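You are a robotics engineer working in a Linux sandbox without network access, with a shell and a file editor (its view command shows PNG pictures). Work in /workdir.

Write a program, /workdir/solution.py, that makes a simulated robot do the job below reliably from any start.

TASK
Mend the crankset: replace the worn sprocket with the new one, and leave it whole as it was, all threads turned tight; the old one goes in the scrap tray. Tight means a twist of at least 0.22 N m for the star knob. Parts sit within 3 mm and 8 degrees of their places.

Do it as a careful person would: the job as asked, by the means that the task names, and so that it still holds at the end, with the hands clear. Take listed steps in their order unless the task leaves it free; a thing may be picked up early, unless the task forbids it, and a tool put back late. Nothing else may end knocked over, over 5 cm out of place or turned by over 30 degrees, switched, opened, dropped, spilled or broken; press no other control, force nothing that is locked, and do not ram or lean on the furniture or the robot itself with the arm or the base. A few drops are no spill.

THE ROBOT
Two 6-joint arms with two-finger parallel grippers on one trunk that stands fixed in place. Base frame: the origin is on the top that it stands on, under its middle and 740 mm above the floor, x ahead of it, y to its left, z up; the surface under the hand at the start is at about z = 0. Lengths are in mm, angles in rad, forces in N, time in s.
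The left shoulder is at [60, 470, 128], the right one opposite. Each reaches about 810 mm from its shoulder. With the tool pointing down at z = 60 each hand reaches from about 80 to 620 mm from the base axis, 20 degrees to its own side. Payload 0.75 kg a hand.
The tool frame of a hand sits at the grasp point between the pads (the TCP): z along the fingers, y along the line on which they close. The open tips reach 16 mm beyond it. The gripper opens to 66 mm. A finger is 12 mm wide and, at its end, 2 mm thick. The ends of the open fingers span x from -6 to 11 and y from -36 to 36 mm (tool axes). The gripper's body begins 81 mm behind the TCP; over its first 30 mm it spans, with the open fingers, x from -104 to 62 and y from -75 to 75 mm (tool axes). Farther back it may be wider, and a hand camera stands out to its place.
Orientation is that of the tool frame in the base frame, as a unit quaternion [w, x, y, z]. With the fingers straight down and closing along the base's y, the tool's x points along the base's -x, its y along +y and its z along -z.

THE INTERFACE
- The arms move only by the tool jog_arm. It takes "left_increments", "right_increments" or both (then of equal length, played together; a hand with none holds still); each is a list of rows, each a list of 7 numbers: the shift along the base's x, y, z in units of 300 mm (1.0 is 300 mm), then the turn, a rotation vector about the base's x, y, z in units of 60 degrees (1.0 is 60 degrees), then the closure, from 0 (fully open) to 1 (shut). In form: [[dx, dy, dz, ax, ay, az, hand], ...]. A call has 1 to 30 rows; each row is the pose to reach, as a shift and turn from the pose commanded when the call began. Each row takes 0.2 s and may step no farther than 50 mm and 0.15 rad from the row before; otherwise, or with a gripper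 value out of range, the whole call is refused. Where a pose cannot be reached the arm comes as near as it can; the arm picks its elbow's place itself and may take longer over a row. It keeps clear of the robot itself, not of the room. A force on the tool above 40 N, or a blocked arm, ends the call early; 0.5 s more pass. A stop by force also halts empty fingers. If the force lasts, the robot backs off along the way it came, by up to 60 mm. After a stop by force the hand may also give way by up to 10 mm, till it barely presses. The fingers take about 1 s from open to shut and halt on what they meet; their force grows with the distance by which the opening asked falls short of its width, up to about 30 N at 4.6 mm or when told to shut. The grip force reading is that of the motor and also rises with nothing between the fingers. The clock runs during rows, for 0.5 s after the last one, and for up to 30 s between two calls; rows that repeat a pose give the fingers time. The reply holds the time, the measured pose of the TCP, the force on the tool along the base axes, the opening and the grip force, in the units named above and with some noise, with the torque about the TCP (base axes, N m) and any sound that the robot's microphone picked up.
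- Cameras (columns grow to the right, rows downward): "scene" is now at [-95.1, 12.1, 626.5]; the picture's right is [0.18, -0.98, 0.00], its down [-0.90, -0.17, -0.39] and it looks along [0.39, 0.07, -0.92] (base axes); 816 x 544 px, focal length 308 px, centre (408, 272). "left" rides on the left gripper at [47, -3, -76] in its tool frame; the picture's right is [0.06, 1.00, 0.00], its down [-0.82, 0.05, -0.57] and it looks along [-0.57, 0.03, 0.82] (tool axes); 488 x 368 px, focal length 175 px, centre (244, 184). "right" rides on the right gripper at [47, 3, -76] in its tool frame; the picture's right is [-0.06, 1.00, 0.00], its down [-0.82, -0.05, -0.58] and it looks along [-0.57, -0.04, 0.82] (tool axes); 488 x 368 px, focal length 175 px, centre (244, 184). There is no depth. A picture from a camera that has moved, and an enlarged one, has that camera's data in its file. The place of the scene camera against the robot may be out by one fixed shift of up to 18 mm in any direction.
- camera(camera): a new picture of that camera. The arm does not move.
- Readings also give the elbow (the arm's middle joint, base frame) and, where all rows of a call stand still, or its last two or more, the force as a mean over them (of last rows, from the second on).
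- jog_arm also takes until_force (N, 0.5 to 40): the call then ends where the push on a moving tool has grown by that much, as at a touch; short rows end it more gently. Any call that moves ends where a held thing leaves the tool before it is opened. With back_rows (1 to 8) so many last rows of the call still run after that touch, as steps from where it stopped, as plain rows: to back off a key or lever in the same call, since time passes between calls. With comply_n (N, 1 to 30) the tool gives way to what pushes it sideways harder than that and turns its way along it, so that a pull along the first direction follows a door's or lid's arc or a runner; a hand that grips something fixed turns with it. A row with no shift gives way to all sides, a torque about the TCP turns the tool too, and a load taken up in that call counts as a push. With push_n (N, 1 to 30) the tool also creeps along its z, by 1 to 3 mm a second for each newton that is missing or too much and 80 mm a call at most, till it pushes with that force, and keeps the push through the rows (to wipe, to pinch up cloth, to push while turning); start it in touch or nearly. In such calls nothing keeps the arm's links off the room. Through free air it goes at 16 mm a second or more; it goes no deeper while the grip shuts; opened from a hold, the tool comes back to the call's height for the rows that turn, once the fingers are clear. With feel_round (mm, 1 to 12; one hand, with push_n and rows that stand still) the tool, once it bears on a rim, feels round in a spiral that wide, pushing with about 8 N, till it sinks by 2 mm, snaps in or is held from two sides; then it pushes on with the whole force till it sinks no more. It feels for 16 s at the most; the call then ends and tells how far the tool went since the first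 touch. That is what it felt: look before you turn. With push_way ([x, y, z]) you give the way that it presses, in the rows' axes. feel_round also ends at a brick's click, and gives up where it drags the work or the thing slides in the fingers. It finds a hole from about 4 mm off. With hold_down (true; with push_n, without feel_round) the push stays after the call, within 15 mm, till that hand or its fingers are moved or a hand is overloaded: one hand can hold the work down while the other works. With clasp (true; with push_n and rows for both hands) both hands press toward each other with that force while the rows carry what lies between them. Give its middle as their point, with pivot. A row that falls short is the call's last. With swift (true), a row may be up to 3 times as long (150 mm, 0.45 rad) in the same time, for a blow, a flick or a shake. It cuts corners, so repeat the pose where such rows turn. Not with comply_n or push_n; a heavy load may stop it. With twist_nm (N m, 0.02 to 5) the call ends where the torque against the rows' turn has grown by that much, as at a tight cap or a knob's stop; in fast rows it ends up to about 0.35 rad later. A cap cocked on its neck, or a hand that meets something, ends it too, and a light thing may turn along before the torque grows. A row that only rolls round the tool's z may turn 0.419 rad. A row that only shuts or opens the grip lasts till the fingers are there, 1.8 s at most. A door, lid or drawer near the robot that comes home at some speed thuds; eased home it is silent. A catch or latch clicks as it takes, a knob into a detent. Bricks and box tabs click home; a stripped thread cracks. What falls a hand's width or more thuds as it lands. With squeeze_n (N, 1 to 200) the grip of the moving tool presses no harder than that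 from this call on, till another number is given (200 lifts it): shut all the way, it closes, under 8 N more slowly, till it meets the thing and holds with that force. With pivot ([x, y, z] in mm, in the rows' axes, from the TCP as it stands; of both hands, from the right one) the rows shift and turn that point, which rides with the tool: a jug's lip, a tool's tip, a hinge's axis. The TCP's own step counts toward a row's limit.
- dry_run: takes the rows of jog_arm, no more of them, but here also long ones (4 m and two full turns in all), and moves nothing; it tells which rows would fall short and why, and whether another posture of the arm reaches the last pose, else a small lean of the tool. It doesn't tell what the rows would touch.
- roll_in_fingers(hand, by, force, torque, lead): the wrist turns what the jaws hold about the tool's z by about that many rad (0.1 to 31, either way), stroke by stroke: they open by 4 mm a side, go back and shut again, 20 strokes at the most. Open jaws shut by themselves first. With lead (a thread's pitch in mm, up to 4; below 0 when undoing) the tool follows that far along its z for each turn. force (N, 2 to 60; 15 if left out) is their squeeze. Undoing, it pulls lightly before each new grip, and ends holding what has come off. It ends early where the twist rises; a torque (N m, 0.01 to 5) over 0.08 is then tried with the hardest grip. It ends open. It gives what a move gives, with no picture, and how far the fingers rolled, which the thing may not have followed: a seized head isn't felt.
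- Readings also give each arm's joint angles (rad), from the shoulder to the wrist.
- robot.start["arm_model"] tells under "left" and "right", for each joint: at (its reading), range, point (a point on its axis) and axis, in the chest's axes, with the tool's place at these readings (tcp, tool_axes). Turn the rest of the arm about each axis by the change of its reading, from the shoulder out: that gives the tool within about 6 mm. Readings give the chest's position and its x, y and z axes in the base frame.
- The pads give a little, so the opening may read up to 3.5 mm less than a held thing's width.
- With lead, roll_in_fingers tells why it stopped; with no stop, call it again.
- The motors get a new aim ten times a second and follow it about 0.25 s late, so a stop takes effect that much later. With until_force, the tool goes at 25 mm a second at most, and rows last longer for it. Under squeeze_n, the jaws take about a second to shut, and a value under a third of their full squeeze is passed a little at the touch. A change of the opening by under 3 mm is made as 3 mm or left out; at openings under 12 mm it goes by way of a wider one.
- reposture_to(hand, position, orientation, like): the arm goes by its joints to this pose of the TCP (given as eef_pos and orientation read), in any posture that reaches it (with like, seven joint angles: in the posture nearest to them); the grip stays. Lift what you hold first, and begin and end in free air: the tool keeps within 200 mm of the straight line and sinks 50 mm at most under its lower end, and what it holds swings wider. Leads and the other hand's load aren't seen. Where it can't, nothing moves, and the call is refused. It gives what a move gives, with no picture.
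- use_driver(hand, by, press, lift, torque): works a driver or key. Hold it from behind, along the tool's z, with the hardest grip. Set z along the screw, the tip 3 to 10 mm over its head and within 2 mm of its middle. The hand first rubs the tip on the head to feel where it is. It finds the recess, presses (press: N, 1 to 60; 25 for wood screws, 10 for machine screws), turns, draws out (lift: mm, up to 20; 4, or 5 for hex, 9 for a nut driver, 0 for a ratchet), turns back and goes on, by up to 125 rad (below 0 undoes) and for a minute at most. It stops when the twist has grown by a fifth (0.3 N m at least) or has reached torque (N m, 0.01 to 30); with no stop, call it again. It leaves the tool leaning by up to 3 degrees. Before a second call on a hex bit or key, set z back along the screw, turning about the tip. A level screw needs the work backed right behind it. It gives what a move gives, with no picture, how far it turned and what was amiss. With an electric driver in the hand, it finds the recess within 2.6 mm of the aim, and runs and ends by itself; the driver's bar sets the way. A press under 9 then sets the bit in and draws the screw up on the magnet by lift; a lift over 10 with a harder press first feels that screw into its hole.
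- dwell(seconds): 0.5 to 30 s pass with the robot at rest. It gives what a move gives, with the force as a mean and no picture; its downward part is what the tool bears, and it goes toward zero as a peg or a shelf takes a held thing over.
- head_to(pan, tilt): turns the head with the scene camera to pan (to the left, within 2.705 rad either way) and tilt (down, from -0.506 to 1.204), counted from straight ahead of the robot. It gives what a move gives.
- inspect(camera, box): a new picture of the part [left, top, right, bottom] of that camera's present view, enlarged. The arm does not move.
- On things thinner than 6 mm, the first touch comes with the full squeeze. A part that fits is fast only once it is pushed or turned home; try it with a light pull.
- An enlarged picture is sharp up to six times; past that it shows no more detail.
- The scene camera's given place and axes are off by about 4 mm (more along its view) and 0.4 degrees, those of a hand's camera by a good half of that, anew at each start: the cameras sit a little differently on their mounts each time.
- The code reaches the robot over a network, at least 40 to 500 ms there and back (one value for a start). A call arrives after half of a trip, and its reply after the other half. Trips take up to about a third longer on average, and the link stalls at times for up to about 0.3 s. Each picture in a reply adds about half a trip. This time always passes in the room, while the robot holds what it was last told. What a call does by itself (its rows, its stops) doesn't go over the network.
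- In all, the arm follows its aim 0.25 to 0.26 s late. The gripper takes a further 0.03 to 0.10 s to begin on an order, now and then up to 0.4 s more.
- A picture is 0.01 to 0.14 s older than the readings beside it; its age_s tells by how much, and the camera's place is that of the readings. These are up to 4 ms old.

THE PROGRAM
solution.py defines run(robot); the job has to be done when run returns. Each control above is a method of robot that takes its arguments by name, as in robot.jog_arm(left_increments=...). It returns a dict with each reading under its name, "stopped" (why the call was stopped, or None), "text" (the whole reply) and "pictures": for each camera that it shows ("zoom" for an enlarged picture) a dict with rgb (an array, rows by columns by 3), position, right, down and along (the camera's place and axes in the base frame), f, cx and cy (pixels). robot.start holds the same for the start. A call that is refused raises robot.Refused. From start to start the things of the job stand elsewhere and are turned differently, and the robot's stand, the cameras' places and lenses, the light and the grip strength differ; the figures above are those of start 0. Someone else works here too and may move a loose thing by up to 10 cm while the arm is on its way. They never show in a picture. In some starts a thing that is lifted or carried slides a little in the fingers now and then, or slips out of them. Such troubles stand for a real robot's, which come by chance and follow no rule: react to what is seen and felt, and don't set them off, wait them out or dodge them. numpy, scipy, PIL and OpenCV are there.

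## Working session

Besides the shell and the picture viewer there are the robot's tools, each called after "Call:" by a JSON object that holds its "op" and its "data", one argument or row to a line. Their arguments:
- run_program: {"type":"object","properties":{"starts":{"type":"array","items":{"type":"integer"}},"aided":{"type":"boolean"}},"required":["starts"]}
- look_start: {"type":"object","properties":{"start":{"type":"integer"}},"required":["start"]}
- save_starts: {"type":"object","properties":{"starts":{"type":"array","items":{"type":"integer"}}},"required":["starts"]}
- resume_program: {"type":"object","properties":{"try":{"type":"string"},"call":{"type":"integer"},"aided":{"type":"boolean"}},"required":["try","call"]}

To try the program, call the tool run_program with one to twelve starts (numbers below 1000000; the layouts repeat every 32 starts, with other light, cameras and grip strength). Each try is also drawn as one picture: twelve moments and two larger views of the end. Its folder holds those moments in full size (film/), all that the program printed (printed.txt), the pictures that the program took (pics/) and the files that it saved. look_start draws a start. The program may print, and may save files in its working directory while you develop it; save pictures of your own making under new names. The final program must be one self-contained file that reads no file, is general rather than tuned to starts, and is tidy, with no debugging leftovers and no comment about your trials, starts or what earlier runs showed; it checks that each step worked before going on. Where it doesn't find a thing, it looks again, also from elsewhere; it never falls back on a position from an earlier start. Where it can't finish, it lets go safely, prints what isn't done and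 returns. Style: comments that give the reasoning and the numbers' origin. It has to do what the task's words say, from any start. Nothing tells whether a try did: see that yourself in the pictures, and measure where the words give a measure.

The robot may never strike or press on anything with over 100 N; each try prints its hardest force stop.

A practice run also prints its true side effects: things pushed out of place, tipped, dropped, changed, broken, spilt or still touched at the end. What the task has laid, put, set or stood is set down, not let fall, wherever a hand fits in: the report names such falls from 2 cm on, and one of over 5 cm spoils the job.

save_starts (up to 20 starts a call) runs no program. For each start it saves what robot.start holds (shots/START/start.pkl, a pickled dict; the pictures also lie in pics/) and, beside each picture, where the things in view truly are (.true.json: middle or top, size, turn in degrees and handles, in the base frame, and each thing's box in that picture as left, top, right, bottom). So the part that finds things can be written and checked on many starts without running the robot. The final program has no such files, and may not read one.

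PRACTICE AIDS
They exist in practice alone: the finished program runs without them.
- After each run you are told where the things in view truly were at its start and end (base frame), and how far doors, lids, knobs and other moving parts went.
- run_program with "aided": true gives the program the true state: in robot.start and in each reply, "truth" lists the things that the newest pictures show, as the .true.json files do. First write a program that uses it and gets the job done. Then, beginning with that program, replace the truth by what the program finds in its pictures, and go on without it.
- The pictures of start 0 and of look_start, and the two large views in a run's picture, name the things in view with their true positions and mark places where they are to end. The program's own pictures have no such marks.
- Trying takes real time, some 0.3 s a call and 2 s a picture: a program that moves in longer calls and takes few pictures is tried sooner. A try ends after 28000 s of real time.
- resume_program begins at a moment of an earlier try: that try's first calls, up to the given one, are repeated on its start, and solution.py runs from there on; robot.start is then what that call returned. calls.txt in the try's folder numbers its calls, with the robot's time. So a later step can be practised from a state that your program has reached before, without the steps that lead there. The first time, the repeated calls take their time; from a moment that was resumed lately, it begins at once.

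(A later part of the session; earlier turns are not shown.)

Call:
{"op": "run_program", "data": {
  "starts": [0,5,8,11,12,29],
  "aided": true
}}

```text
start 0: the program ran to its end; ended at 486 s after 241 calls; force stops 3, the hardest at 47 N; side effects: cd knob is still touched; picture: runs/026_start0/film.png
truly, at the start (base frame, mm): new sprocket middle [19.0, -202.0, 11.0], turned -49.0 degrees; shaft spacer middle [150.0, -140.0, 80.0], turned -90.0 degrees; crank arm middle [102.0, -140.0, 122.0], turned -180.0 degrees; star knob middle [150.0, -140.0, 119.0], turned -90.0 degrees; worn sprocket middle [150.0, -140.0, 61.0], turned -90.0 degrees; scrap tray top [130.0, 260.0, 4.0], turned -90.0 degrees; sealed grease tub middle [520.0, -420.0, 30.0], turned -103.0 degrees; scrap tray middle [130.0, 260.0, 16.0], turned -90.0 degrees
truly, at the end (base frame, mm): new sprocket middle [19.0, -202.0, 11.0], turned -49.0 degrees; shaft spacer middle [150.0, -140.0, 80.0], turned -90.0 degrees; crank arm middle [102.0, -140.0, 122.0], turned -179.0 degrees; star knob middle [207.0, -269.0, 49.0], turned -46.0 degrees; worn sprocket middle [150.0, -140.0, 61.0], turned -90.0 degrees; scrap tray top [130.0, 260.0, 4.0], turned -90.0 degrees; leaflet middle [407.0, -20.0, 133.0], turned -79.0 degrees; sealed grease tub middle [520.0, -420.0, 30.0], turned -103.0 degrees; scrap tray middle [130.0, 260.0, 16.0], turned -90.0 degrees
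Stopped: the star knob could not be set down. Not done: remove the star knob; remove the crank; remove the spacer; remove the worn sprocket; fit the new sprocket; fit the spacer; fit the crank; fit the star knob; scrap the worn sprocket.
The right hand could not be cleared: GiveUp("the right arm's way is blocked")
calls 242 time 485.9 cpu 14

start 5: the program ran to its end; ended at 579 s after 261 calls; force stops 0; side effects: none; picture: runs/026_start5/film.png
truly, at the start (base frame, mm): new sprocket middle [194.0, 68.0, 11.0], turned 98.0 degrees; shaft spacer middle [100.0, 240.0, 80.0], turned 90.0 degrees; crank arm middle [148.0, 240.0, 122.0], turned 0.0 degrees; star knob middle [100.0, 240.0, 119.0], turned 90.0 degrees; worn sprocket middle [100.0, 240.0, 61.0], turned 90.0 degrees; scrap tray top [120.0, -160.0, 4.0], turned 90.0 degrees
truly, at the end (base frame, mm): new sprocket middle [194.0, 68.0, 11.0], turned 98.0 degrees; shaft spacer middle [100.0, 240.0, 80.0], turned 90.0 degrees; crank arm middle [148.0, 241.0, 122.0], turned 1.0 degrees; star knob middle [31.0, 170.0, 17.0], turned 135.0 degrees; worn sprocket middle [100.0, 240.0, 61.0], turned 90.0 degrees; scrap tray top [120.0, -160.0, 4.0], turned 90.0 degrees
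Stopped: the star knob could not be picked up. Not done: remove the star knob; remove the crank; remove the spacer; remove the worn sprocket; fit the new sprocket; fit the spacer; fit the crank; fit the star knob; scrap the worn sprocket.
calls 262 time 578.2 cpu 120

start 8: the program ran to its end; ended at 673 s after 394 calls; force stops 0; side effects: none; picture: runs/026_start8/film.png
truly, at the start (base frame, mm): new sprocket middle [149.0, -34.0, 11.0], turned -82.0 degrees; shaft spacer middle [150.0, -240.0, 80.0], turned -90.0 degrees; crank arm middle [102.0, -240.0, 122.0], turned -180.0 degrees; star knob middle [150.0, -240.0, 119.0], turned -90.0 degrees; worn sprocket middle [150.0, -240.0, 61.0], turned -90.0 degrees; scrap tray top [130.0, 160.0, 4.0], turned -90.0 degrees
truly, at the end (base frame, mm): new sprocket middle [149.0, -34.0, 11.0], turned -82.0 degrees; shaft spacer middle [150.0, -240.0, 80.0], turned -90.0 degrees; crank arm middle [102.0, -240.0, 122.0], turned 180.0 degrees; star knob middle [150.0, -240.0, 119.0], turned 92.0 degrees; worn sprocket middle [150.0, -240.0, 61.0], turned -90.0 degrees; scrap tray top [130.0, 160.0, 4.0], turned -90.0 degrees; sealed grease tub middle [520.0, -520.0, 30.0], turned -103.0 degrees
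The new sprocket is on, the star knob is tight and the worn one is in the tray.
calls 395 time 672.9 cpu 14

start 11: the program ran to its end; ended at 660 s after 428 calls; force stops 0; side effects: none; picture: runs/026_start11/film.png
truly, at the start (base frame, mm): new sprocket middle [256.0, 109.0, 11.0], turned -153.0 degrees; shaft spacer middle [100.0, 190.0, 80.0], turned 90.0 degrees; crank arm middle [148.0, 190.0, 122.0], turned 0.0 degrees; star knob middle [100.0, 190.0, 119.0], turned 90.0 degrees; worn sprocket middle [100.0, 190.0, 61.0], turned 90.0 degrees; scrap tray top [120.0, -210.0, 4.0], turned 90.0 degrees; scrap tray middle [120.0, -210.0, 16.0], turned 90.0 degrees
truly, at the end (base frame, mm): new sprocket middle [256.0, 109.0, 11.0], turned -153.0 degrees; shaft spacer middle [100.0, 190.0, 80.0], turned 90.0 degrees; crank arm middle [148.0, 190.0, 122.0], turned 0.0 degrees; star knob middle [100.0, 190.0, 119.0], turned 111.0 degrees; worn sprocket middle [100.0, 190.0, 61.0], turned 90.0 degrees; scrap tray top [120.0, -210.0, 4.0], turned 90.0 degrees; scrap tray middle [120.0, -210.0, 16.0], turned 90.0 degrees
The new sprocket is on, the star knob is tight and the worn one is in the tray.
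calls 429 time 659.9 cpu 25

start 12: the program ran to its end; ended at 679 s after 287 calls; force stops 8, the hardest at 62 N; side effects: none; picture: runs/026_start12/film.png
truly, at the start (base frame, mm): new sprocket middle [210.0, -30.0, 11.0], turned -37.0 degrees; shaft spacer middle [150.0, -240.0, 80.0], turned -90.0 degrees; crank arm middle [102.0, -240.0, 122.0], turned -180.0 degrees; star knob middle [150.0, -240.0, 119.0], turned -90.0 degrees; worn sprocket middle [150.0, -240.0, 61.0], turned -90.0 degrees; scrap tray top [130.0, 160.0, 4.0], turned -90.0 degrees; leaflet middle [439.0, -108.0, 133.0], turned -99.0 degrees; sealed grease tub middle [520.0, -520.0, 30.0], turned -103.0 degrees
truly, at the end (base frame, mm): new sprocket middle [210.0, -30.0, 11.0], turned -37.0 degrees; shaft spacer middle [150.0, -240.0, 80.0], turned -89.0 degrees; crank arm middle [99.0, -243.0, 120.0], turned 180.0 degrees; star knob middle [88.0, -190.0, 19.0], turned -88.0 degrees; worn sprocket middle [150.0, -240.0, 61.0], turned -89.0 degrees; scrap tray top [130.0, 160.0, 4.0], turned -90.0 degrees; sealed grease tub middle [520.0, -520.0, 30.0], turned -103.0 degrees
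Stopped: the star knob could not be picked up. Not done: remove the star knob; remove the crank; remove the spacer; remove the worn sprocket; fit the new sprocket; fit the spacer; fit the crank; fit the star knob; scrap the worn sprocket.
calls 288 time 677.8 cpu 92

start 29: the program ran to its end; ended at 555 s after 290 calls; force stops 0; side effects: cd knob on the floor; picture: runs/026_start29/film.png
truly, at the start (base frame, mm): new sprocket middle [172.0, 66.0, 11.0], turned 40.0 degrees; shaft spacer middle [150.0, 240.0, 80.0], turned 90.0 degrees; crank arm middle [198.0, 240.0, 122.0], turned 0.0 degrees; star knob middle [150.0, 240.0, 119.0], turned 90.0 degrees; worn sprocket middle [150.0, 240.0, 61.0], turned 90.0 degrees; scrap tray top [170.0, -160.0, 4.0], turned 90.0 degrees
truly, at the end (base frame, mm): new sprocket middle [170.0, 67.0, 11.0], turned 38.0 degrees; shaft spacer middle [150.0, 240.0, 80.0], turned 90.0 degrees; crank arm middle [198.0, 240.0, 122.0], turned 1.0 degrees; worn sprocket middle [150.0, 240.0, 61.0], turned 90.0 degrees; scrap tray top [170.0, -160.0, 4.0], turned 90.0 degrees
Stopped: the star knob was not found lying where it can be taken. Not done: remove the star knob; remove the crank; remove the spacer; remove the worn sprocket; fit the new sprocket; fit the spacer; fit the crank; fit the star knob; scrap the worn sprocket.
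calls 291 time 555.2 cpu 89
```

```bash
cd /workdir; ls; ls runs | tail -12; grep -h BREAK runs/026_*/out.txt runs/026_*/printed.txt 2>/dev/null | head -30; cat dev/x_knob.py; wc -l src/*
```

```text
dev
pics
runs
shots
solution.py
src
src_v14
src_v18
start0
025_start85
025_start86
025_start87
025_start88
025_start89
025_start96
026_start0
026_start11
026_start12
026_start29
026_start5
026_start8
51 BREAK before -0.14 -0.06
51 BREAK before -0.12 -0.09
425 BREAK after -0.31 -0.1
54 BREAK before -0.12 -0.03
51 BREAK before -0.13 -0.05
46 BREAK before -0.14 -0.03
55 BREAK before -0.2 -0.06
391 BREAK after -0.41 -0.11

def breakaway(self, tag):
    arm = self.main; yaw = self.knob_window() - STROKE / 2
    arm.closure = 1 - KNOB_OPENING / 66
    self.travel(arm, raised(self.on_knob(yaw), 45)); arm.reach(raised(self.on_knob(yaw), 28), within=1.5)
    self.regrip_knob(yaw); t = []
    for _ in range(22): arm.roll(0.025); t.append(arm.twist)
    note('BREAK', tag, min(t), np.median(t[-5:]))
    arm.open(KNOB_OPENING); arm.rise(45)
def work(self):
    self.prepare(); arm, knob = self.main, self.knob
    breakaway(self, 'before')
    self.survey(); knob.spot = self.free_spot(arm, knob); self.take_off(knob)
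    rng = np.random.default_rng(int(abs(arm.q).sum() * 1e6))
    for a in rng.permutation([0.7, -0.8]):
        H = raised(arm.placing(knob.spot), rng.uniform(25, 60)) @ leaning(a)
        if arm.can_take(H): break
    self.travel(arm, H); note('INJECT', arm.held()[:3, 3]); self.recover(knob)
    for _ in range(4):
        try:
            if self.fit(knob): break
        except Lost: self.recover(knob)
    breakaway(self, 'after')
Job.work = work
   95 src/1_geometry.py
  282 src/2_shapes.py
  239 src/3_vision.py
  411 src/4_arm.py
  816 src/5_job.py
 1843 total
```

```bash
cd /workdir; sed -n 1,330p src/5_job.py
```

```text
# ------------------------------------------------------------------------------- bench

GOOD = 0.52     # share of matching edge points from which a fit is believed; wrong ones stay under 0.4
PROPPED = 0.07  # a part that leans more than this does not lie flat on the bench


class Bench:
    """Where the things are, how they are found, and how the hands get about among them."""

    def __init__(self, robot):
        self.robot = robot
        self.parts = make_parts()
        self.knob, self.crank, self.spacer, self.worn, self.new, self.tray = self.parts
        self.arms = [Arm(robot, side) for side in ("left", "right")]
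        self.main, self.helper = self.arms  # the arm at the crankset, and the other one
        self.stand = None                   # the pose of the stand, which is screwed to the bench
        self.scene = None                   # the latest picture of the scene camera
        self.scene_shift = np.zeros(3)      # of that camera against the main arm
        self.bare = None                    # maps of the empty bench and of the instruction card
        self.card = np.zeros(GRID.shape[:2], bool)
        self.tubs = []                      # the grease tub as an obstacle, if it is in view

    def stack(self):
        return [part for part in self.parts if part.place == "shaft"]

    def seated(self, part):
        part.place, part.pose = "shaft", raised(self.stand, part.seat)

    def other(self, arm):
        return self.helper if arm is self.main else self.main

    # -------------------------------------------------------------- finding things

    def look_at_scene(self, points=None):
        if points is None:
            view = self.scene = View(self.robot.camera(camera="scene")["pictures"]["scene"])
        else:
            box = self.scene.box_round(points)
            view = View(self.robot.inspect(camera="scene", box=box)["pictures"]["zoom"])
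        view.pose[:3, 3] += self.scene_shift
        dev_look(None, view)  #DEV
        return view

    def find_crankset(self):
        """A red knob over a rusty disc, with an orange handle 100 mm off, that fits the outline."""
        stack = [self.worn, self.spacer, self.crank, self.knob]

        def outline(eye):
            crank, knob = [part.outline(eye - [0, 0, part.seat]) + [0, 0, part.seat, 0, 0, 0]
                           for part in (self.crank, self.knob)]
            return np.vstack([stand_outline(stack)(eye), crank[crank[:, 0] > 30], knob[::2]])
        for pan in (0.0, 0.4, -0.4):
            self.robot.head_to(pan=pan, tilt=1.2)
            scene = self.look_at_scene()
            knobs, handles, discs = [TopView(scene, part.seat + part.colour[2][2]).patches(*part.colour[:2])
                                     for part in (self.knob, self.crank, self.worn)]
            trios = [(norm(k - d) + abs(norm(h - d) - 100), *(k + d) / 2, *(h - d))
                     for k in knobs for h in handles for d in discs]
            for _, x, y, dx, dy in sorted(trios)[:2]:
                guess = pose([x, y, 0], yaw=np.arctan2(dy, dx))
                view = self.look_at_scene(around(guess, 100, 130))
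                T = search(view, outline, self.crank.turns(guess, 0.6), 30)
                T, quality = refine([view], outline, T, [20, 20, 20, 0.005, 0.005, 0.1], level(T), widest=16)
                note("crankset", T[:3, 3], np.degrees(yaw_of(T)).round(1), round(quality, 2))  #DEV
                if quality > GOOD:
                    self.scene_shift[2] -= T[2, 3]
                    self.stand = level(T)
                    for part in stack:
                        self.seated(part)
                    return
        raise GiveUp("the crankset was not found")

    def spot(self, part, view, enlarge):
        """Look for a loose part: by its colour, then by its outline in an enlargement.
        One that has slipped may lie in any posture, also on the mounted sprocket's disc."""
        colour, radius, patch = part.upright.colour
        if part is self.tray:
            found = TopView(view, patch[2]).red_rectangle((158, 168))   # its walls add to its size
            part.pose = part.pose if found is None else found
            return
        eye = view.pose[:3, 3]

        def in_line(point, z):
            return (eye + (point - eye) * (z - eye[2]) / (point[2] - eye[2])) * [1, 1, 0]
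        allowed = ~self.card
        for other in self.parts:
            if other is not part and other.pose is not None and other.colour[0] == colour:
                offset = GRID - in_line(apply(other.pose, other.colour[2]), patch[2])[:2]
                allowed &= abs(offset @ other.pose[:2, :2]).max(2) > 1.2 * other.colour[1]
        places = [np.r_[xy, patch[2]] for xy in TopView(view, patch[2]).patches(colour, radius, allowed)]
        closeups, best = {}, (0, part.posture, part.pose)
        for part.posture, (k, place), floor in product(part.postures, enumerate(places), (DISC, 0)):
            x, y, z = part.colour[2]
            foot = raised(pose(in_line(place, floor + z)), floor)
            if floor and not (self.stack() and 25 < apart(foot, self.stand) < 55):
                continue
            if (k, floor) not in closeups:
                closeups[k, floor] = enlarge(around(pose(in_line(place, 10)), radius + patch[0] + 25, 30))
                for other in [] if floor else self.stack():
                    closeups[k, floor].hide(other, other.pose)
            closeup = closeups[k, floor]
            T = search(closeup, part.outline, [T @ pose([-x, -y, 0]) for T in part.turns(foot)], 20)
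            T, quality = refine([closeup], part.outline, T, [20, 20, 5, 0.01, 0.01, 0.1], level(T, floor))
            lying = level(T, floor)
            if 0.25 < quality < 0.7 and part in (self.worn, self.new):
                propped, match = fit_propped(closeup, part, T)
                if match > quality + 0.15 and tilt_of(propped) > PROPPED:
                    T, quality, lying = propped, match, at_height(propped, 52 * np.sin(tilt_of(propped)))
            note("spot", part.name, round(np.degrees(tilt_of(part.frame) + tilt_of(lying))), T[:3, 3], np.degrees(yaw_of(T)).round(), round(quality, 2))  #DEV
            off_level = abs((T - lying)[2, 3])  # a wrong posture tends to fit only at a wrong height
            merit = quality - 0.015 * off_level
            if quality > GOOD and off_level < 15 and merit > best[0]:
                best = merit, part.posture, lying
                if quality > 0.78:
                    break
        _, part.posture, part.pose = best

    def still_there(self, part, view):
        colour, radius, patch = part.colour
        x, y, z = apply(part.pose, patch)
        return any(norm(found - [x, y]) < 15
                   for found in TopView(view, z).patches(colour, radius, ~self.card))

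    def survey(self):
        """With the arms out of the way, note the bare bench and any part that has been moved."""
        for arm in self.arms:
            self.withdraw(arm)
        scene = self.look_at_scene()
        for part in self.parts:
            if part.place == "bench":
                if part.pose is None or part is self.tray or not self.still_there(part, scene):
                    self.spot(part, scene, self.look_at_scene)
        if self.new.pose is not None and not self.card.any():
            # The steel of the stand and of the new sprocket may gleam as white as the card.
            steel = [norm(GRID - T[:2, 3], axis=2) < r for T, r in ((self.stand, 100), (self.new.pose, 65))]
            self.card = TopView(scene, 0).white_sheets(np.any(steel, axis=0))
        # Only the grease tub, 86 mm wide and 60 high, shows yellow over more than the handle's width.
        lid = distance_to(TopView(scene, 60).likeness("yellow") == 0) > 30
        if lid.any():
            self.tubs = [(*GRID[lid].mean(0), 52, 60)]
        self.bare = TopView(scene, 0, blur=1.5).bare()

    def find(self, part):
        """Find a part anew: with the scene camera, then with the hand's from several sides."""
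        part.place, part.pose = "bench", None
        self.survey()
        if part.pose is None:
            for pan in (0.5, -0.5, 0.0):
                self.robot.head_to(pan=pan, tilt=1.2)
                if part.pose is None:
                    self.spot(part, self.look_at_scene(), self.look_at_scene)
        arm = self.main
        for yaw in np.arange(6) * np.pi / 3:
            H = self.stand @ pose(yaw=yaw) @ downward([60, 0, 230], 0)
            if part.pose is None and arm.reaches(H[:2, 3], yaw_of(H), 230):
                if self.room().clearance(arm.shape(66), H[:2, 3], yaw_of(H), 230) > 10:
                    arm.open(66)
                    self.travel(arm, H)
                    self.spot(part, arm.look(), arm.look)
        if part.pose is None:
            raise GiveUp(f"the {part.name} was not found lying where it can be taken")

    def locate(self, arm, part):
        """Measure a part on the bench from close above, where the arm's own error cancels."""
        view = arm.look(part.surroundings(part.pose, 20))
        T = search(view, part.outline, part.turns(part.pose, np.pi if part.period < np.pi else 0.4), 20)
        propped = tilt_of(part.pose) > PROPPED
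        lean = 0.1 if propped else 0.015
        T, quality = refine([view], part.outline, T, [20, 20, 3, lean, lean, 0.1], at_height(T, part.pose[2, 3]))
        note("  locate", part.name, T[:3, 3], dev_err(T, part.pose), round(quality, 2), dev_true(part))  #DEV
        if quality > GOOD:
            part.pose = T if propped else level(T, T[2, 3])
        return quality > GOOD

    def find_on_shaft(self, part):
        """Look for a part at any height on the shaft, from over it; tell whether it is there."""
        arm, heights, fits = self.main, np.arange(part.seat, STUD_TOP, 8), []
        self.travel(arm, self.stand @ downward([part.grip[0], 0, 168], 0))
        view = arm.look(np.vstack([part.surroundings(raised(self.stand, z), 8) for z in heights]))
        for z in heights:
            guess, outline = raised(self.stand, z), outline_on_shaft(part, z)
            T = search(view, outline, part.turns(guess, np.pi / 2 if z > SHOULDER - 8 else 0.1), 5)
            # A part that sticks part way is canted, and so is the crank by its handle's weight.
            lean = 0.1 if part is self.crank or z > part.seat else 0.02
            fits.append(refine([view], outline, T, [2, 2, 6, lean, lean, 1], guess))
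        T, quality = max(fits, key=lambda fit: fit[1] * (apart(fit[0], self.stand) < 5))
        note("  shaft", part.name, dev_err(T, raised(self.stand, part.seat)), round(quality, 2), dev_true(part))  #DEV
        if quality > GOOD and apart(T, self.stand) < 5:
            part.place, part.pose = "shaft", T
            return True
        return False

    def measure_grip(self, arm):
        """Measure how the part sits in the fingers, for it may have slid; tell if that worked."""
        part, guess = arm.part, arm.held()
        view = arm.look(np.vstack([part.surroundings(raised(guess, z), 9) for z in (0, -10)]))
        guesses = part.turns(guess, np.pi if part is self.knob else 0.1)
        if part is self.crank:              # it may tip between the pads
            guesses = [arm.hand() @ leaning(a) @ arm.in_hand for a in np.linspace(-0.32, 0.32, 17)]
        outline = outline_on_shaft(part, guess[2, 3]) if apart(guess, self.stand) < 5 else part.outline
        lean = 0.01 if part in (self.knob, self.spacer) else 0.1
        for slid in (0, 8, 16):
            T = search(view, outline, [raised(T, -slid) for T in guesses], 8)
            T, quality = refine([view], outline, T, [3, 3, 3, lean, lean, 1], raised(guess, -slid),
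                                part.grip * [1, 1, 0.6])
            note("  grip", part.name, dev_err(T, guess), (inv(arm.hand()) @ T)[:3, 3], round(quality, 2), arm.gap, dev_true(part))  #DEV
            if quality > GOOD:
                arm.in_hand = inv(arm.hand()) @ T
                return True
        return False

    def sight_stand(self, arm):
        """Trim away what error the arm has here, by the stand as it now shows."""
        view = arm.look(apply(self.stand, rectangle(58, 78, 8, 2, 0)[:, :3]), past_load=True)
        outline = stand_outline(self.stack())
        fits = [refine([view], outline, T, [1, 1, 1, 0.005, 0.005, 0.005], self.stand, (0, 0, 130), 10)
                for T in (self.stand, search(view, outline, [self.stand], 8))]
        T, quality = fits[1] if fits[1][1] > fits[0][1] + 0.05 else fits[0]
        note("  stand", dev_err(T @ pose([0, 0, 104]), self.stand @ pose([0, 0, 104])), round(quality, 2))  #DEV
        if quality > GOOD:
            arm.trim = self.stand @ inv(T) @ arm.trim

    def calibrate(self, arm, outline, thing, size, above):
        """Calibrate an arm on a thing from poses round `above`, and give the thing's pose."""
        rise = min(60, arm.ceiling(above[:2, 3]) - above[2, 3] - 20)
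        inward = (arm.shoulder - above[:3, 3]) * [1, 1, 0]
        inward *= 30 / norm(inward)
        arm.open(66)
        self.travel(arm, raised(above, rise))
        arm.find_aim()
        sightings, guess, misfit = [], thing, 0
        for shift, yaw in (((0, 0, rise), 0), ((0, 0, 15), 0.7), (inward + [0, 0, 25], -0.7), (0, 0)):
            place, yaws = above[:3, 3] + shift, yaw_of(above) + np.linspace(yaw, 0, 5)
            clear = self.room().clearance(arm.shape(), place[:2], yaws, place[2] + 10) > 8
            arm.move(downward(place, [*yaws[clear & arm.reaches(place, yaws, 0)], yaws[-1]][0]))
            if not arm.camera_seat.any():
                arm.seat_camera()
            view = arm.look(around(thing, 105, 0))
            # Until the first sighting the hand may lean about its wrist by 6 degrees and more.
            wrist = raised(arm.hand(), WRIST)[:3, 3]
            guesses = [thing] if sightings else [
                pose(wrist, rotation([a, b, 0])) @ pose(-wrist) @ thing @ pose(yaw=c)
                for a in (0, -0.07, 0.07) for b in (0, -0.07, 0.07) for c in np.linspace(-0.15, 0.15, 7)]
            T, quality = refine([view], outline, search(view, outline, guesses, 30),
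                                [20, 20, 20, 0.1, 0.1, 0.1], widest=10)
            note("sighting", round(quality, 2))  #DEV
            if quality > GOOD:
                sightings.append((quality, arm.q, inv(view.pose) @ T))
                thing, misfit = arm.calibrate(sightings, guess, size)
                if misfit > 1:              # mm; they disagree, so the poorest fit was a wrong one
                    sightings = sorted(sightings, key=lambda sighting: sighting[0])[1:]
                    thing, misfit = arm.calibrate(sightings, guess, size)
        arm.calibrated = len(sightings) >= 3 and misfit <= 1
        return thing

    # -------------------------------------------------------------------- planning

    def room(self, without=None, planned=()):
        """The obstacles, but for one part, and with parts at `planned` poses as well."""
        # The trunk is a pole that leans backward from its foot; the arms have feet of their own.
        cylinders = [(0, 0, 56, 12), (0, 0, 34, 230)] + [(x, 0, 34, 700) for x in (-40, -80, -120, -160)]
        for x, y, _ in (arm.shoulder for arm in self.arms):
            cylinders += [(x, y, 105, 30), (x, y, 65, 200), (x - 140, y, 60, 90)]
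        bodies = [(self.stand, [(x, y, 30, 0, 11) for x in (-28, 0, 28) for y in (-48, -16, 16, 48)]),
                  (self.stand, [(0, 0, 48, 0, 36), (0, 0, 9, 0, STUD_TOP)])]
        bodies += [(part.pose, part.body) for part in self.parts
                   if part is not without and part.place != "hand" and part.pose is not None]
        bodies += [(T, part.upright.body) for part, T in planned]
        for T, body in bodies:
            for x, y, r, _, top in body:
                x, y, top = apply(T, (x, y, top))
                cylinders.append((x, y, r, top))
        return Room(cylinders + self.tubs, self.card)

    def travel(self, arm, goal):
        """Go up, across and down to a hand pose, as low as keeps clear of everything."""
        room, shape = self.room(), arm.shape()

        def clearance(poses):
            places = np.array([H[:3, 3] for H in poses])
            yaws = np.array([yaw_of(H) for H in poses])
            return room.clearance(shape, places[:, :2], yaws, places[:, 2] - 5).min()
        for higher in (0, 60):
            start, ways = arm.hand(), []
            # A detour close by the shoulder leads round the card, which stands farther out.
            bearing = -1.25 * np.sign(arm.shoulder[1])
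            roll = (arm.polar(start)[3] + arm.polar(goal)[3]) / 2
            detour = pose(arm.shoulder, yaw=bearing) @ downward([230, 0, 0], roll)
            # An end may lie close to the card or the pole. The way need not be clearer than that,
            # but if that leaves no margin at all it has to pass over everything else.
            enough = min(12, clearance([arm.over(H, max(H[2, 3], 200)) for H in (start, goal)]) - 4)
            lowest = max(start[2, 3], goal[2, 3], 200 * (enough < 3)) + higher
            for z in np.arange(lowest, max(lowest, 325) + 1, 12):
                for stops in ([start, goal], [start, detour, goal]):
                    corners = [arm.over(H, z) for H in stops]
                    poses = [H for a, b in zip(corners, corners[1:]) for H in arm.path(a, b, 12)]
                    ways.append((min(clearance(poses), enough), corners))
                if max(way[0] for way in ways) >= enough:
                    break
            corners = max(ways, key=lambda way: way[0])[1]
            note("  travel", goal[:3, 3].round(), np.degrees(yaw_of(goal)).round(), "z", corners[0][2, 3].round(), len(corners), round(max(way[0] for way in ways)), round(enough))  #DEV
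            if arm.move(*corners, goal):
                return
        raise GiveUp(f"the {arm.side} arm's way is blocked")

    def withdraw(self, arm):
        """Take the hand back in front of its shoulder, where it hides nothing."""
        if apart(arm.hand(), arm.rest) > 120 or arm.hand()[2, 3] < 250:
            roll = np.clip(arm.polar(arm.hand())[3], -ROLL_LIMIT, ROLL_LIMIT)
            self.travel(arm, downward(arm.rest[:3, 3], roll))
        if arm.calibrated and not arm.aim_known and not arm.part:
            arm.find_aim()

    def step_aside(self, arm):
        """A part may have lain partly under the crank: draw it clear before it is lifted higher."""
        H, shifts = arm.hand(), np.mgrid[-42:43:6, -42:43:6].reshape(2, -1).T
        clear = self.room().clearance(arm.shape(H=H), shifts)
        shift = shifts[(np.minimum(clear, 6) - 0.1 * norm(shifts, axis=1)).argmax()]
        if shift.any():
            note("ASIDE", shift, clear[len(clear) // 2].round())  #DEV
            arm.move(pose([*shift, 0]) @ H, step=8)

    def hold_for(self, arm, part):
        """The roomiest hold on a part on the bench that the arm can take, and the hand's pose."""
        room, grip = self.room(without=part), part.pose @ pose(part.grip)

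        def cost(hold):
            clear = room.clearance(arm.shape(part.width + 20, grip @ hold.hand))
            turn = abs(wrap(yaw_of(grip @ hold.hand) - yaw_of(arm.hand())))
            return hold.cost - min(clear, 20, 2 * clear) + 2 * turn * part.round
```

```bash
cd /workdir; sed -n 331,816p src/5_job.py
```

```text
        for hold in sorted(part.holds, key=cost):
            H = grip @ hold.hand
            if arm.can_take(H):
                note("  grasp", "ODD" if hold.then else "", round(np.degrees(np.pi - tilt_of(H))), round(hold.cost), "room", room.clearance(arm.shape(part.width + 20, H)).round())  #DEV
                return hold, H
        raise GiveUp(f"the {part.name} lies where the hand cannot get at it")

    def parking_spot(self, part):
        """A spot for a part off the shaft. The larger ones that are still to come choose first."""
        planned = []
        for other in (self.worn, self.crank, self.knob, self.spacer):
            if other is part or other.place == "shaft":
                planned.append((other, self.free_spot(self.main, other, other is self.worn, planned)))
        return dict(planned)[part]

    def free_spot(self, arm, part, between=False, planned=()):
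        """A pose for the part on bare bench, with room for the hand as it holds it now and as it
        will take it again. With `between`, both arms should reach it; without, that space is left free."""
        rebuilt = [(other, raised(self.stand, other.seat)) for other in (self.new, self.crank, self.knob)]
        room = self.room(part, [*rebuilt, *planned])
        xy = GRID[::3, ::3].reshape(-1, 2)
        xy = xy[arm.reaches(xy, z=140) & self.bare[cell_of(xy)] & (abs(xy[:, 1]) < abs(arm.shoulder[1]))]
        xy, yaws = xy[:, None], np.arange(12) * np.pi / 6
        under_grip = pose(part.grip * [-1, -1, 0])
        now = arm.placing(under_grip) if arm.part else raised(part.holds[0].hand, part.grip[2])
        again = min(part.holds, key=lambda hold: hold.cost + 2 * abs(wrap(yaw_of(hold.hand) - yaw_of(now))))
        hands = [now, raised(again.hand, part.grip[2])]
        load = [(x - part.grip[0], y, r, 0) for x, y, r, _, _ in part.body]
        gap = room.clearance(sum((arm.shape(part.width + 20, H) for H in hands), load), xy, yaws)
        margin = Room([], ~self.bare).clearance(load, xy, yaws)
        least = np.minimum(gap, margin + 4)
        # Clearance counts most; then a short way, and keeping off the arm's own foot.
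        score = 4 * np.minimum(least, 12) + np.minimum(least, 28) - 3 * abs(wrap(yaws - yaw_of(self.stand)))
        stretch = norm(xy - arm.shoulder[:2], axis=2)
        score -= 0.1 * norm(xy - self.stand[:2, 3], axis=2) + 0.3 * np.maximum(245 - stretch, 0)
        shared = self.other(arm).reaches(xy, z=150)
        score += 45 * shared if between else -0.2 * np.maximum(150 - abs(xy[..., 1]), 0)
        usable = np.all([least >= 2] + [arm.reaches(xy, yaws + yaw_of(H), spare=0.3) for H in hands], axis=0)
        while usable.any():
            i, j = np.unravel_index(np.where(usable, score, -np.inf).argmax(), score.shape)
            place = pose([*xy[i, 0], 0], yaw=yaws[j])
            if all(arm.can_take(place @ H) for H in hands):
                note("spot for", part.name, xy[i, 0], np.degrees(yaws[j]).round(), gap[i, j].round(), margin[i, j].round())  #DEV
                return place @ under_grip
            usable[norm(xy - xy[i], axis=2)[:, 0] < 35, j] = False
        raise GiveUp(f"there is no room on the bench for the {part.name}")


# --------------------------------------------------------------------------------- job

STROKE = 2 * np.pi / 3      # one turn of the wrist on the knob: two of its six lobes
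STROKES = 18                # the knob has 7.5 mm of the stud's thread in it when tight
SEATED = 6.5                # a part stuck on the shoulder is 15 mm high or more, the loose crank up to 4
KNOB_OPENING = 54.0         # 5 mm a side clear of the knob's lobes
TIGHT = 0.38                # the 0.22 N m asked, plus five times the noise of the twist reading


class Job(Bench):
    """The handling of the parts, and the order of the work."""

    def __init__(self, robot):
        super().__init__(robot)
        self.engaged = STROKES              # how many strokes the knob is into its thread
        self.tightened = False              # whether it has been turned tight on its seat again
        self.steps = [(self.remove, part) for part in (self.knob, self.crank, self.spacer, self.worn)]
        self.steps += [(self.fit, part) for part in (self.new, self.spacer, self.crank, self.knob)]
        self.steps += [(self.scrap, self.worn)]

    # --------------------------------------------------------- to and from the bench

    def grasp(self, arm, part):
        """Shut the fingers; tell whether they hold something of the part's width."""
        arm.shut()
        note("  shut", part.name, arm.gap, arm.force.round())  #DEV
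        if not part.fills(arm.gap):
            return False
        arm.part, arm.in_hand, part.place = part, inv(arm.hand()) @ part.pose, "hand"
        arm.in_hand[1, 3] -= apply(arm.in_hand, part.grip)[1]       # the fingers centre it
        return True

    def release(self, arm, place):
        part = arm.part
        arm.move(arm.hand(), free=False)    # ease off first, or the hand springs down
        part.place, part.pose = place, arm.held()
        arm.open(part.width + 16)
        arm.rise(45)

    def pick_up(self, arm, part, alone=False):
        """Take a part from the bench. If it is too far, the other arm first lays it nearer."""
        for _ in range(12):
            if not arm.reaches(apply(part.pose, part.grip), z=80 if alone else 115):
                if alone:
                    raise GiveUp(f"the {part.name} lies out of reach")
                self.survey()
                other = self.other(arm)
                self.pick_up(other, part, alone=True)
                self.park(other, self.free_spot(other, part, between=True))
                self.survey()
                continue
            if not arm.calibrated:
                above = arm.over(self.hold_for(arm, part)[1], 80)
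                part.pose = self.calibrate(arm, part.outline, part.pose, 30, above)
            elif not arm.aim_known:
                self.withdraw(arm)
            hold, H = self.hold_for(arm, part)
            arm.closure, yaw = 1 - (part.width + 20) / 66, yaw_of(part.pose)
            self.travel(arm, H @ pose([0, 0, -50]))
            if not (arm.calibrated and self.locate(arm, part)):
                self.find(part)
                continue
            turn = yaw - yaw_of(part.pose)  # the new fit may be any of the turns that look alike
            turn -= 0 if part.round else wrap(turn, part.period)
            goal = part.pose @ pose(part.grip, yaw=turn) @ hold.hand
            if apart(goal, H) > 15:
                continue
            arm.reach(goal @ pose([0, 0, -28]), within=1.5)
            arm.reach(goal, step=6, free=False)
            if norm((goal - arm.hand())[:3, 3]) > 7 or not self.grasp(arm, part):
                arm.open(part.width + 20)
                arm.rise(45)
                continue
            if part.pose[2, 3] < DISC / 2 and tilt_of(part.pose) < PROPPED:
                part.spot = pose([*part.pose[:2, 3], 0], yaw=yaw_of(goal if part.round else part.pose))
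            arm.rise(25, step=6)
            self.step_aside(arm)
            if not hold.then:
                return
            arm.rise(20)
            arm.in_hand = arm.in_hand @ part.frame @ inv(hold.then.frame)
            part.posture = hold.then
            self.park(arm, self.free_spot(arm, part))
        raise GiveUp(f"the {part.name} could not be picked up")

    def set_down(self, arm, spot, place, early=10):
        """Lower the held part onto a spot till it bears, and let go unless it bore too `early`."""
        part = arm.part
        self.travel(arm, raised(arm.placing(spot), 25))
        if tilt_of(arm.hand()) > np.pi - 0.25:      # the outlines are those seen from above
            self.measure_grip(arm)
        H = arm.placing(spot)
        arm.reach(raised(H, 7), within=2, step=6, free=False)
        arm.lower(raised(H, -1 if part is self.crank else -6), push=5)      # the crank would tip
        if arm.held()[2, 3] > spot[2, 3] + early:
            note("EARLY", arm.held()[:3, 3])  #DEV
            arm.rise(30)
            return False
        self.release(arm, place)
        part.pose = level(part.pose, spot[2, 3])
        if not self.locate(arm, part):
            self.find(part)
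        return True

    def park(self, arm, spot):
        for early in (10, 10, 22):          # if it bears early everywhere, it hangs low in the fingers
            if self.set_down(arm, spot, "bench", early):
                return
            self.survey()
            spot = self.free_spot(arm, arm.part, between=arm.part is self.worn)
        raise GiveUp(f"the {arm.part.name} could not be set down")

    # --------------------------------------------------------- off and onto the shaft

    def take_off(self, part):
        """Draw the topmost part up off the shaft."""
        if part is self.knob:
            return self.unscrew_knob()
        arm = self.main
        H = self.stand @ downward(part.grip + [0, 0, part.pose[2, 3]], 0)
        for higher in (2, 5, 0):            # rather too high than on the next part down
            arm.closure = 1 - (part.width + 20) / 66
            self.travel(arm, at_height(H, 160))
            self.sight_stand(arm)
            arm.reach(raised(H, 25), within=1.5)
            arm.reach(raised(H, higher), within=0.5, step=6, free=False)
            if self.grasp(arm, part):
                return arm.move(at_height(H, STUD_TOP + 14 + part.grip[2]), step=4, free=False)
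            arm.open(part.width + 20)
        raise GiveUp(f"the {part.name} could not be gripped on the shaft")

    def lined_up(self, z, yaw=0.0):
        """The hand's pose that holds its part in line with the shaft, the underside at height z."""
        arm = self.main
        turn = yaw_of(arm.held()) - yaw_of(arm.hand()) + yaw
        if arm.part is not self.knob:       # the hole is square
            turn -= wrap(turn, arm.part.period)
        return self.stand @ pose([0, 0, z], yaw=turn) @ inv(arm.in_hand)

    def bring_over_stud(self, yaw=0.0):
        """Hold the part just over the stud and measure it there; tell if it is still well held."""
        arm = self.main
        self.travel(arm, self.lined_up(STUD_TOP + 22, yaw))
        if not (self.measure_grip(arm) and arm.holds_well()):
            return False
        arm.reach(self.lined_up(STUD_TOP + 6, yaw), within=1.2)
        if arm.part is not self.new:        # a sprocket hides the stand
            self.sight_stand(arm)
        return self.measure_grip(arm)

    def wiggle(self, H, size):
        """While pressing, lead the hole once round a circle of `size` mm and rock it about its axis."""
        arm, path = self.main, []
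        hole, base = arm.in_hand[:3, 3], arm.joints_for(at_height(H, arm.hand()[2, 3] - 2), arm.q)
        for a in np.arange(11) * np.pi / 5:
            aside = apply(H, hole)[:2] + size * np.array([np.cos(a), np.sin(a)])
            path.append(arm.sideways(base + LAST_JOINT * 0.035 * size * np.sin(2.5 * a), aside, hole))
        arm.follow(path + [base], free=False)
        note("    wiggle", size, dev_err(arm.hand(), H), arm.force.round())  #DEV

    def put_on(self, part):
        """Slide the held part down the square shaft; if it gets to its seat, let go and say so."""
        arm = self.main
        for _ in range(2):
            if not self.bring_over_stud():
                break
            arm.reach(self.lined_up(STUD_TOP + 3), within=0.8)
            arm.reach(self.lined_up(SHOULDER + 2.5), within=0.3, step=3, free=False)
            sizes = [0.5, 0.9, 1.3, 1.8, 2.4]
            while not arm.lower(self.lined_up(SHOULDER - 6)) and sizes:
                self.wiggle(self.lined_up(SHOULDER), sizes.pop(0))
            if part is self.crank:          # it may have tipped in the fingers and stayed on top
                self.measure_grip(arm)
            if arm.held()[2, 3] < SHOULDER - 2:
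                for _ in range(3):
                    if not arm.lower(self.lined_up(part.seat + 2), push=6):
                        self.wiggle(self.lined_up(part.seat), 0.7)
                arm.lower(self.lined_up(part.seat - (1 if part is self.crank else 3)))
                if part is self.crank:
                    self.measure_grip(arm)
                note("  seated", arm.held()[2, 3] - part.seat)  #DEV
                if arm.held()[2, 3] < part.seat + SEATED:
                    self.release(arm, "shaft")
                    return True
            note("AGAIN", part.name)  #DEV
            arm.rise(STUD_TOP + 14 - arm.held()[2, 3], step=4)
        return False

    # ------------------------------------------------------------------------ knob

    def knob_window(self):
        """The middle of the wrist's strokes, turned away from pole and card."""
        middles = np.array([0, 0.25, -0.25, 0.5, -0.5])
        yaws = yaw_of(self.stand) + middles[:, None] + np.linspace(-0.5, 0.5, 9) * STROKE
        xy = self.stand[:2, 3]
        room = self.room(without=self.knob).clearance(self.main.shape(KNOB_OPENING), xy, yaws, 180)
        return middles[(np.minimum(room, 20) - 1000 * ~self.main.reaches(xy, yaws)).min(1).argmax()]

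    def on_knob(self, yaw):
        """The hand's pose on the knob, which stands the higher the less of its thread is engaged."""
        rise = np.clip(STROKES - self.engaged, 0, STROKES) * PITCH * STROKE / (2 * np.pi)
        return self.stand @ downward(self.knob.grip + [0, 0, self.knob.seat + rise], yaw)

    def regrip_knob(self, yaw):
        """Open, turn the wrist back to where a stroke begins, and shut again."""
        arm, H = self.main, self.on_knob(yaw)
        if arm.closure == 1:
            arm.open(KNOB_OPENING)
            arm.roll(wrap(yaw_of(H) - yaw_of(arm.hand())), 0.38)
        if apart(arm.hand(), H) > 1.3 or abs(arm.hand()[2, 3] - H[2, 3]) > 2:
            arm.reach(H, within=0.8, step=6)
        arm.shut()
        if not self.knob.fills(arm.gap):
            raise Lost

    def comes_up(self):
        """Pull on the knob with about 12 N. If the thread holds it, ease off again."""
        arm = self.main
        aim, z = arm.aim, arm.hand()[2, 3]
        arm.rise(4, step=2)
        note("    pull", (arm.hand()[2, 3] - z).round(1), arm.force.round())  #DEV
        if arm.hand()[2, 3] - z > 2:
            return True
        arm.send([aim])
        return False

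    def unscrew_knob(self):
        arm, knob = self.main, self.knob
        yaw = self.knob_window() - STROKE / 2
        arm.closure = 1 - KNOB_OPENING / 66
        self.travel(arm, raised(self.on_knob(yaw), 45))
        arm.reach(raised(self.on_knob(yaw), 28), within=1.5)
        while self.engaged > -STROKES:
            self.regrip_knob(yaw)
            arm.roll(STROKE)
            self.engaged -= 1
            note("  undo", self.engaged, arm.gap, dev_err(arm.hand(), self.on_knob(yaw))[:5], arm.force.round(), arm.twist)  #DEV
            # Once it may be free it is not let go before a pull has shown that it still holds.
            if self.engaged < 6 and self.comes_up():
                self.engaged, knob.pose = 0, pose(arm.hand()[:3, 3] - knob.grip)
                if not self.grasp(arm, knob):
                    raise Lost
                return arm.rise(16, step=4)
        raise GiveUp("the star knob did not come off")

    def start_thread(self, yaw):
        """Set the held knob on the stud and give it a stroke under a light push; tell if it took."""
        arm = self.main
        for _ in range(4):
            if not self.bring_over_stud(yaw):
                break
            arm.reach(self.lined_up(STUD_TOP + 2.5, yaw), within=0.3, step=3, free=False)
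            arm.lower(self.lined_up(self.knob.seat, yaw))
            self.wiggle(self.lined_up(STUD_TOP, yaw), 0.8)
            base, hole = arm.joints_for(raised(arm.hand(), -2), arm.q), arm.in_hand[:3, 3]
            arm.follow([arm.sideways(base - a * LAST_JOINT, self.stand[:2, 3], hole)
                        for a in np.linspace(0, STROKE, 17)], free=False)
            note("  started", arm.held()[:3, 3] - self.stand[:3, 3], arm.force.round(), arm.twist)  #DEV
            if not self.comes_up():
                self.engaged = 1
                self.seated(self.knob)
                return True
            note("AGAIN knob")  #DEV
            arm.rise(15, step=4)
        return False

    def screw_on_knob(self):
        """Screw the held knob on and tighten it; tell whether it is on."""
        arm, yaw = self.main, self.knob_window() + STROKE / 2
        if not self.start_thread(yaw):
            return False
        running, twist = [], 0              # readings of mere friction; the most twist beyond it
        while twist < TIGHT:
            if self.engaged > 2 * STROKES:
                raise GiveUp("the star knob did not come tight")
            self.regrip_knob(yaw)
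            turned = 0
            while turned < STROKE - 0.01 and twist < TIGHT:
                # On its seat the twist grows by up to 6 N m per rad, so near it the steps are small.
                step = STROKE if self.engaged < STROKES - 2 else STROKE / 21 if twist < 0.12 else 0.03
                arm.roll(-step)
                turned += step
                if step == STROKE:
                    running.append(arm.twist)
                twist = max(twist, arm.twist - min(np.median(running), 0.3))
                note("  tighten", self.engaged, round(turned, 2), arm.gap, arm.force.round(), arm.twist, ((arm.aim - arm.q)[5] * 1e3).round(1))  #DEV
            self.engaged += 1
        note("  TIGHT", self.engaged - 1 + round(turned / STROKE, 1), arm.twist, np.median(running))  #DEV
        # A knob that binds early sits askew in its thread, or on a stack that is too high.
        self.tightened = self.engaged > STROKES - 3
        arm.open(KNOB_OPENING)
        arm.rise(45)
        return True

    # ----------------------------------------------------------------------- steps
    # A step starts from wherever its part is, and tells whether it has been seen to succeed.

    def remove(self, part):
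        if part.place == "shaft":
            self.survey()
            part.spot = self.parking_spot(part)
            self.take_off(part)
        elif part.pose[2, 3] > DISC / 2:    # it has fallen onto the sprocket
            self.pick_up(self.main, part)
        if part.place == "hand":
            self.park(self.main, part.spot)
        return True

    def is_home(self, part):
        return (part.place == "shaft" and part.pose[2, 3] - self.stand[2, 3] < part.seat + SEATED
                and (part is not self.knob or self.tightened))

    def fit(self, part):
        if self.is_home(part):
            return True
        if part.place == "shaft":
            self.take_off(part)
        else:
            self.pick_up(self.main, part)
        if self.screw_on_knob() if part is self.knob else self.put_on(part):
            self.find_on_shaft(part)
        else:
            self.park(self.main, part.spot)     # a new grip from the bench holds it straight again
        if self.is_home(part):
            self.seated(part)
        return self.is_home(part)

    def check_tray(self, arm, yaw, place=(-25, 0, 90)):
        """Measure the tray from a place over it; tell whether it stood where it was thought to."""
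        tray, before = self.tray, level(self.tray.pose)
        self.travel(arm, pose(before[:3, 3], yaw=yaw) @ downward(place, 0))
        view = arm.look(past_load=True)
        view.keep_red()
        T = search(view, tray.outline, tray.turns(before, 0.4), 60)
        T, quality = refine([view], tray.outline, T, [20, 20, 8, 0.05, 0.05, 0.1], level(T), widest=24)
        note("  locate", tray.name, T[:3, 3], dev_err(T, before), round(quality, 2), dev_true(tray))  #DEV
        if quality < 0.75:                  # two of its sides also match in a wrong place
            self.survey()
            return False
        tray.pose = T
        return apart(T, before) < 15

    def scrap(self, part):
        self.survey()
        arm = max(self.arms, key=lambda arm: arm.ceiling(self.tray.pose[:2, 3]))
        self.pick_up(arm, part)
        yaw = self.tray_yaw(arm)
        for _ in range(4):                  # the last look is with the sprocket 12 mm over the rim
            if self.check_tray(arm, yaw) and self.check_tray(arm, yaw, (-8, 0, 66)):
                break
        if not self.set_down(arm, pose(apply(self.tray.pose, (0, 0, TRAY_FLOOR)), yaw=yaw), "tray"):
            self.park(arm, part.spot)
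            return False
        self.check_tray(arm, yaw)
        if apart(part.pose, self.tray.pose) > 45:       # in a corner it is 30 mm off the middle
            self.find(part)
        return part.place == "tray"

    def tray_yaw(self, arm):
        xy = self.tray.pose[:2, 3]
        yaws = yaw_of(self.tray.pose) + np.arange(4) * np.pi / 2
        room = self.room().clearance(arm.shape(66), xy, yaws, 90)
        score = np.minimum(room, 40) - 4 * abs(wrap(yaws - yaw_of(arm.hand())))
        return yaws[(score - 1000 * ~arm.reaches(xy, yaws, spare=0.2)).argmax()]

    def recover(self, part):
        """The part has slipped from the fingers: back off and see where it went."""
        arm = next((arm for arm in self.arms if arm.part), self.main)
        note("LOST", part.name, arm.hand()[:3, 3])  #DEV
        near_shaft = arm is self.main and apart(arm.hand(), self.stand) < part.grip[0] + 60
        arm.open(part.width + 20)
        arm.rise(45)
        part.posture = part.upright
        if not arm.aim_known:
            self.withdraw(arm)
        if not (near_shaft and self.find_on_shaft(part)):
            self.find(part)

    def prepare(self):
        """Find everything, and calibrate the arm at the crankset on it."""
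        self.find_crankset()
        self.main, self.helper = sorted(self.arms, key=lambda arm: -arm.ceiling(self.stand[:2, 3]))
        self.survey()
        for z in (178, 200, 225):
            above = self.stand @ downward([0, 0, z], 0)
            stand = self.calibrate(self.main, stand_outline(self.stack()), self.stand, 120, above)
            if self.main.calibrated:
                break
        else:
            raise GiveUp("the hand's camera did not find the crankset")
        shift = (stand - self.stand)[:3, 3]
        self.scene_shift += shift
        self.stand = stand
        for part in self.parts:
            if part.place == "shaft":
                self.seated(part)
            elif part.pose is None:
                self.find(part)
            else:
                part.pose = pose(shift) @ part.pose

    def work(self):
        self.prepare()
        while self.steps:
            step, part = self.steps[0]
            for _ in range(6):
                try:
                    note("==", step.__name__, part.name)  #DEV
                    if step(part):
                        break
                except Lost:
                    self.recover(part)
            else:
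                raise GiveUp(f"six attempts to {step.__name__} the {part.name} failed")
            self.steps.pop(0)

    def clear_hands(self):
        """Set down what is still held, and take the hands away."""
        for arm in self.arms:
            try:
                if arm.part:
                    self.park(arm, arm.part.spot)
                if arm.closure == 1:
                    arm.open(KNOB_OPENING)
                self.withdraw(arm)
            except (GiveUp, Lost, self.robot.Refused) as reason:
                print(f"The {arm.side} hand could not be cleared: {reason!r}")


def run(robot):
    job = Job(robot)
    try:
        job.work()
        print("The new sprocket is on, the star knob is tight and the worn one is in the tray.")
    except (GiveUp, robot.Refused) as reason:
        not_done = "; ".join(f"{step.__name__} the {part.name}" for step, part in job.steps)
        print(f"Stopped: {reason}. Not done: {not_done}.")
    job.clear_hands()
```

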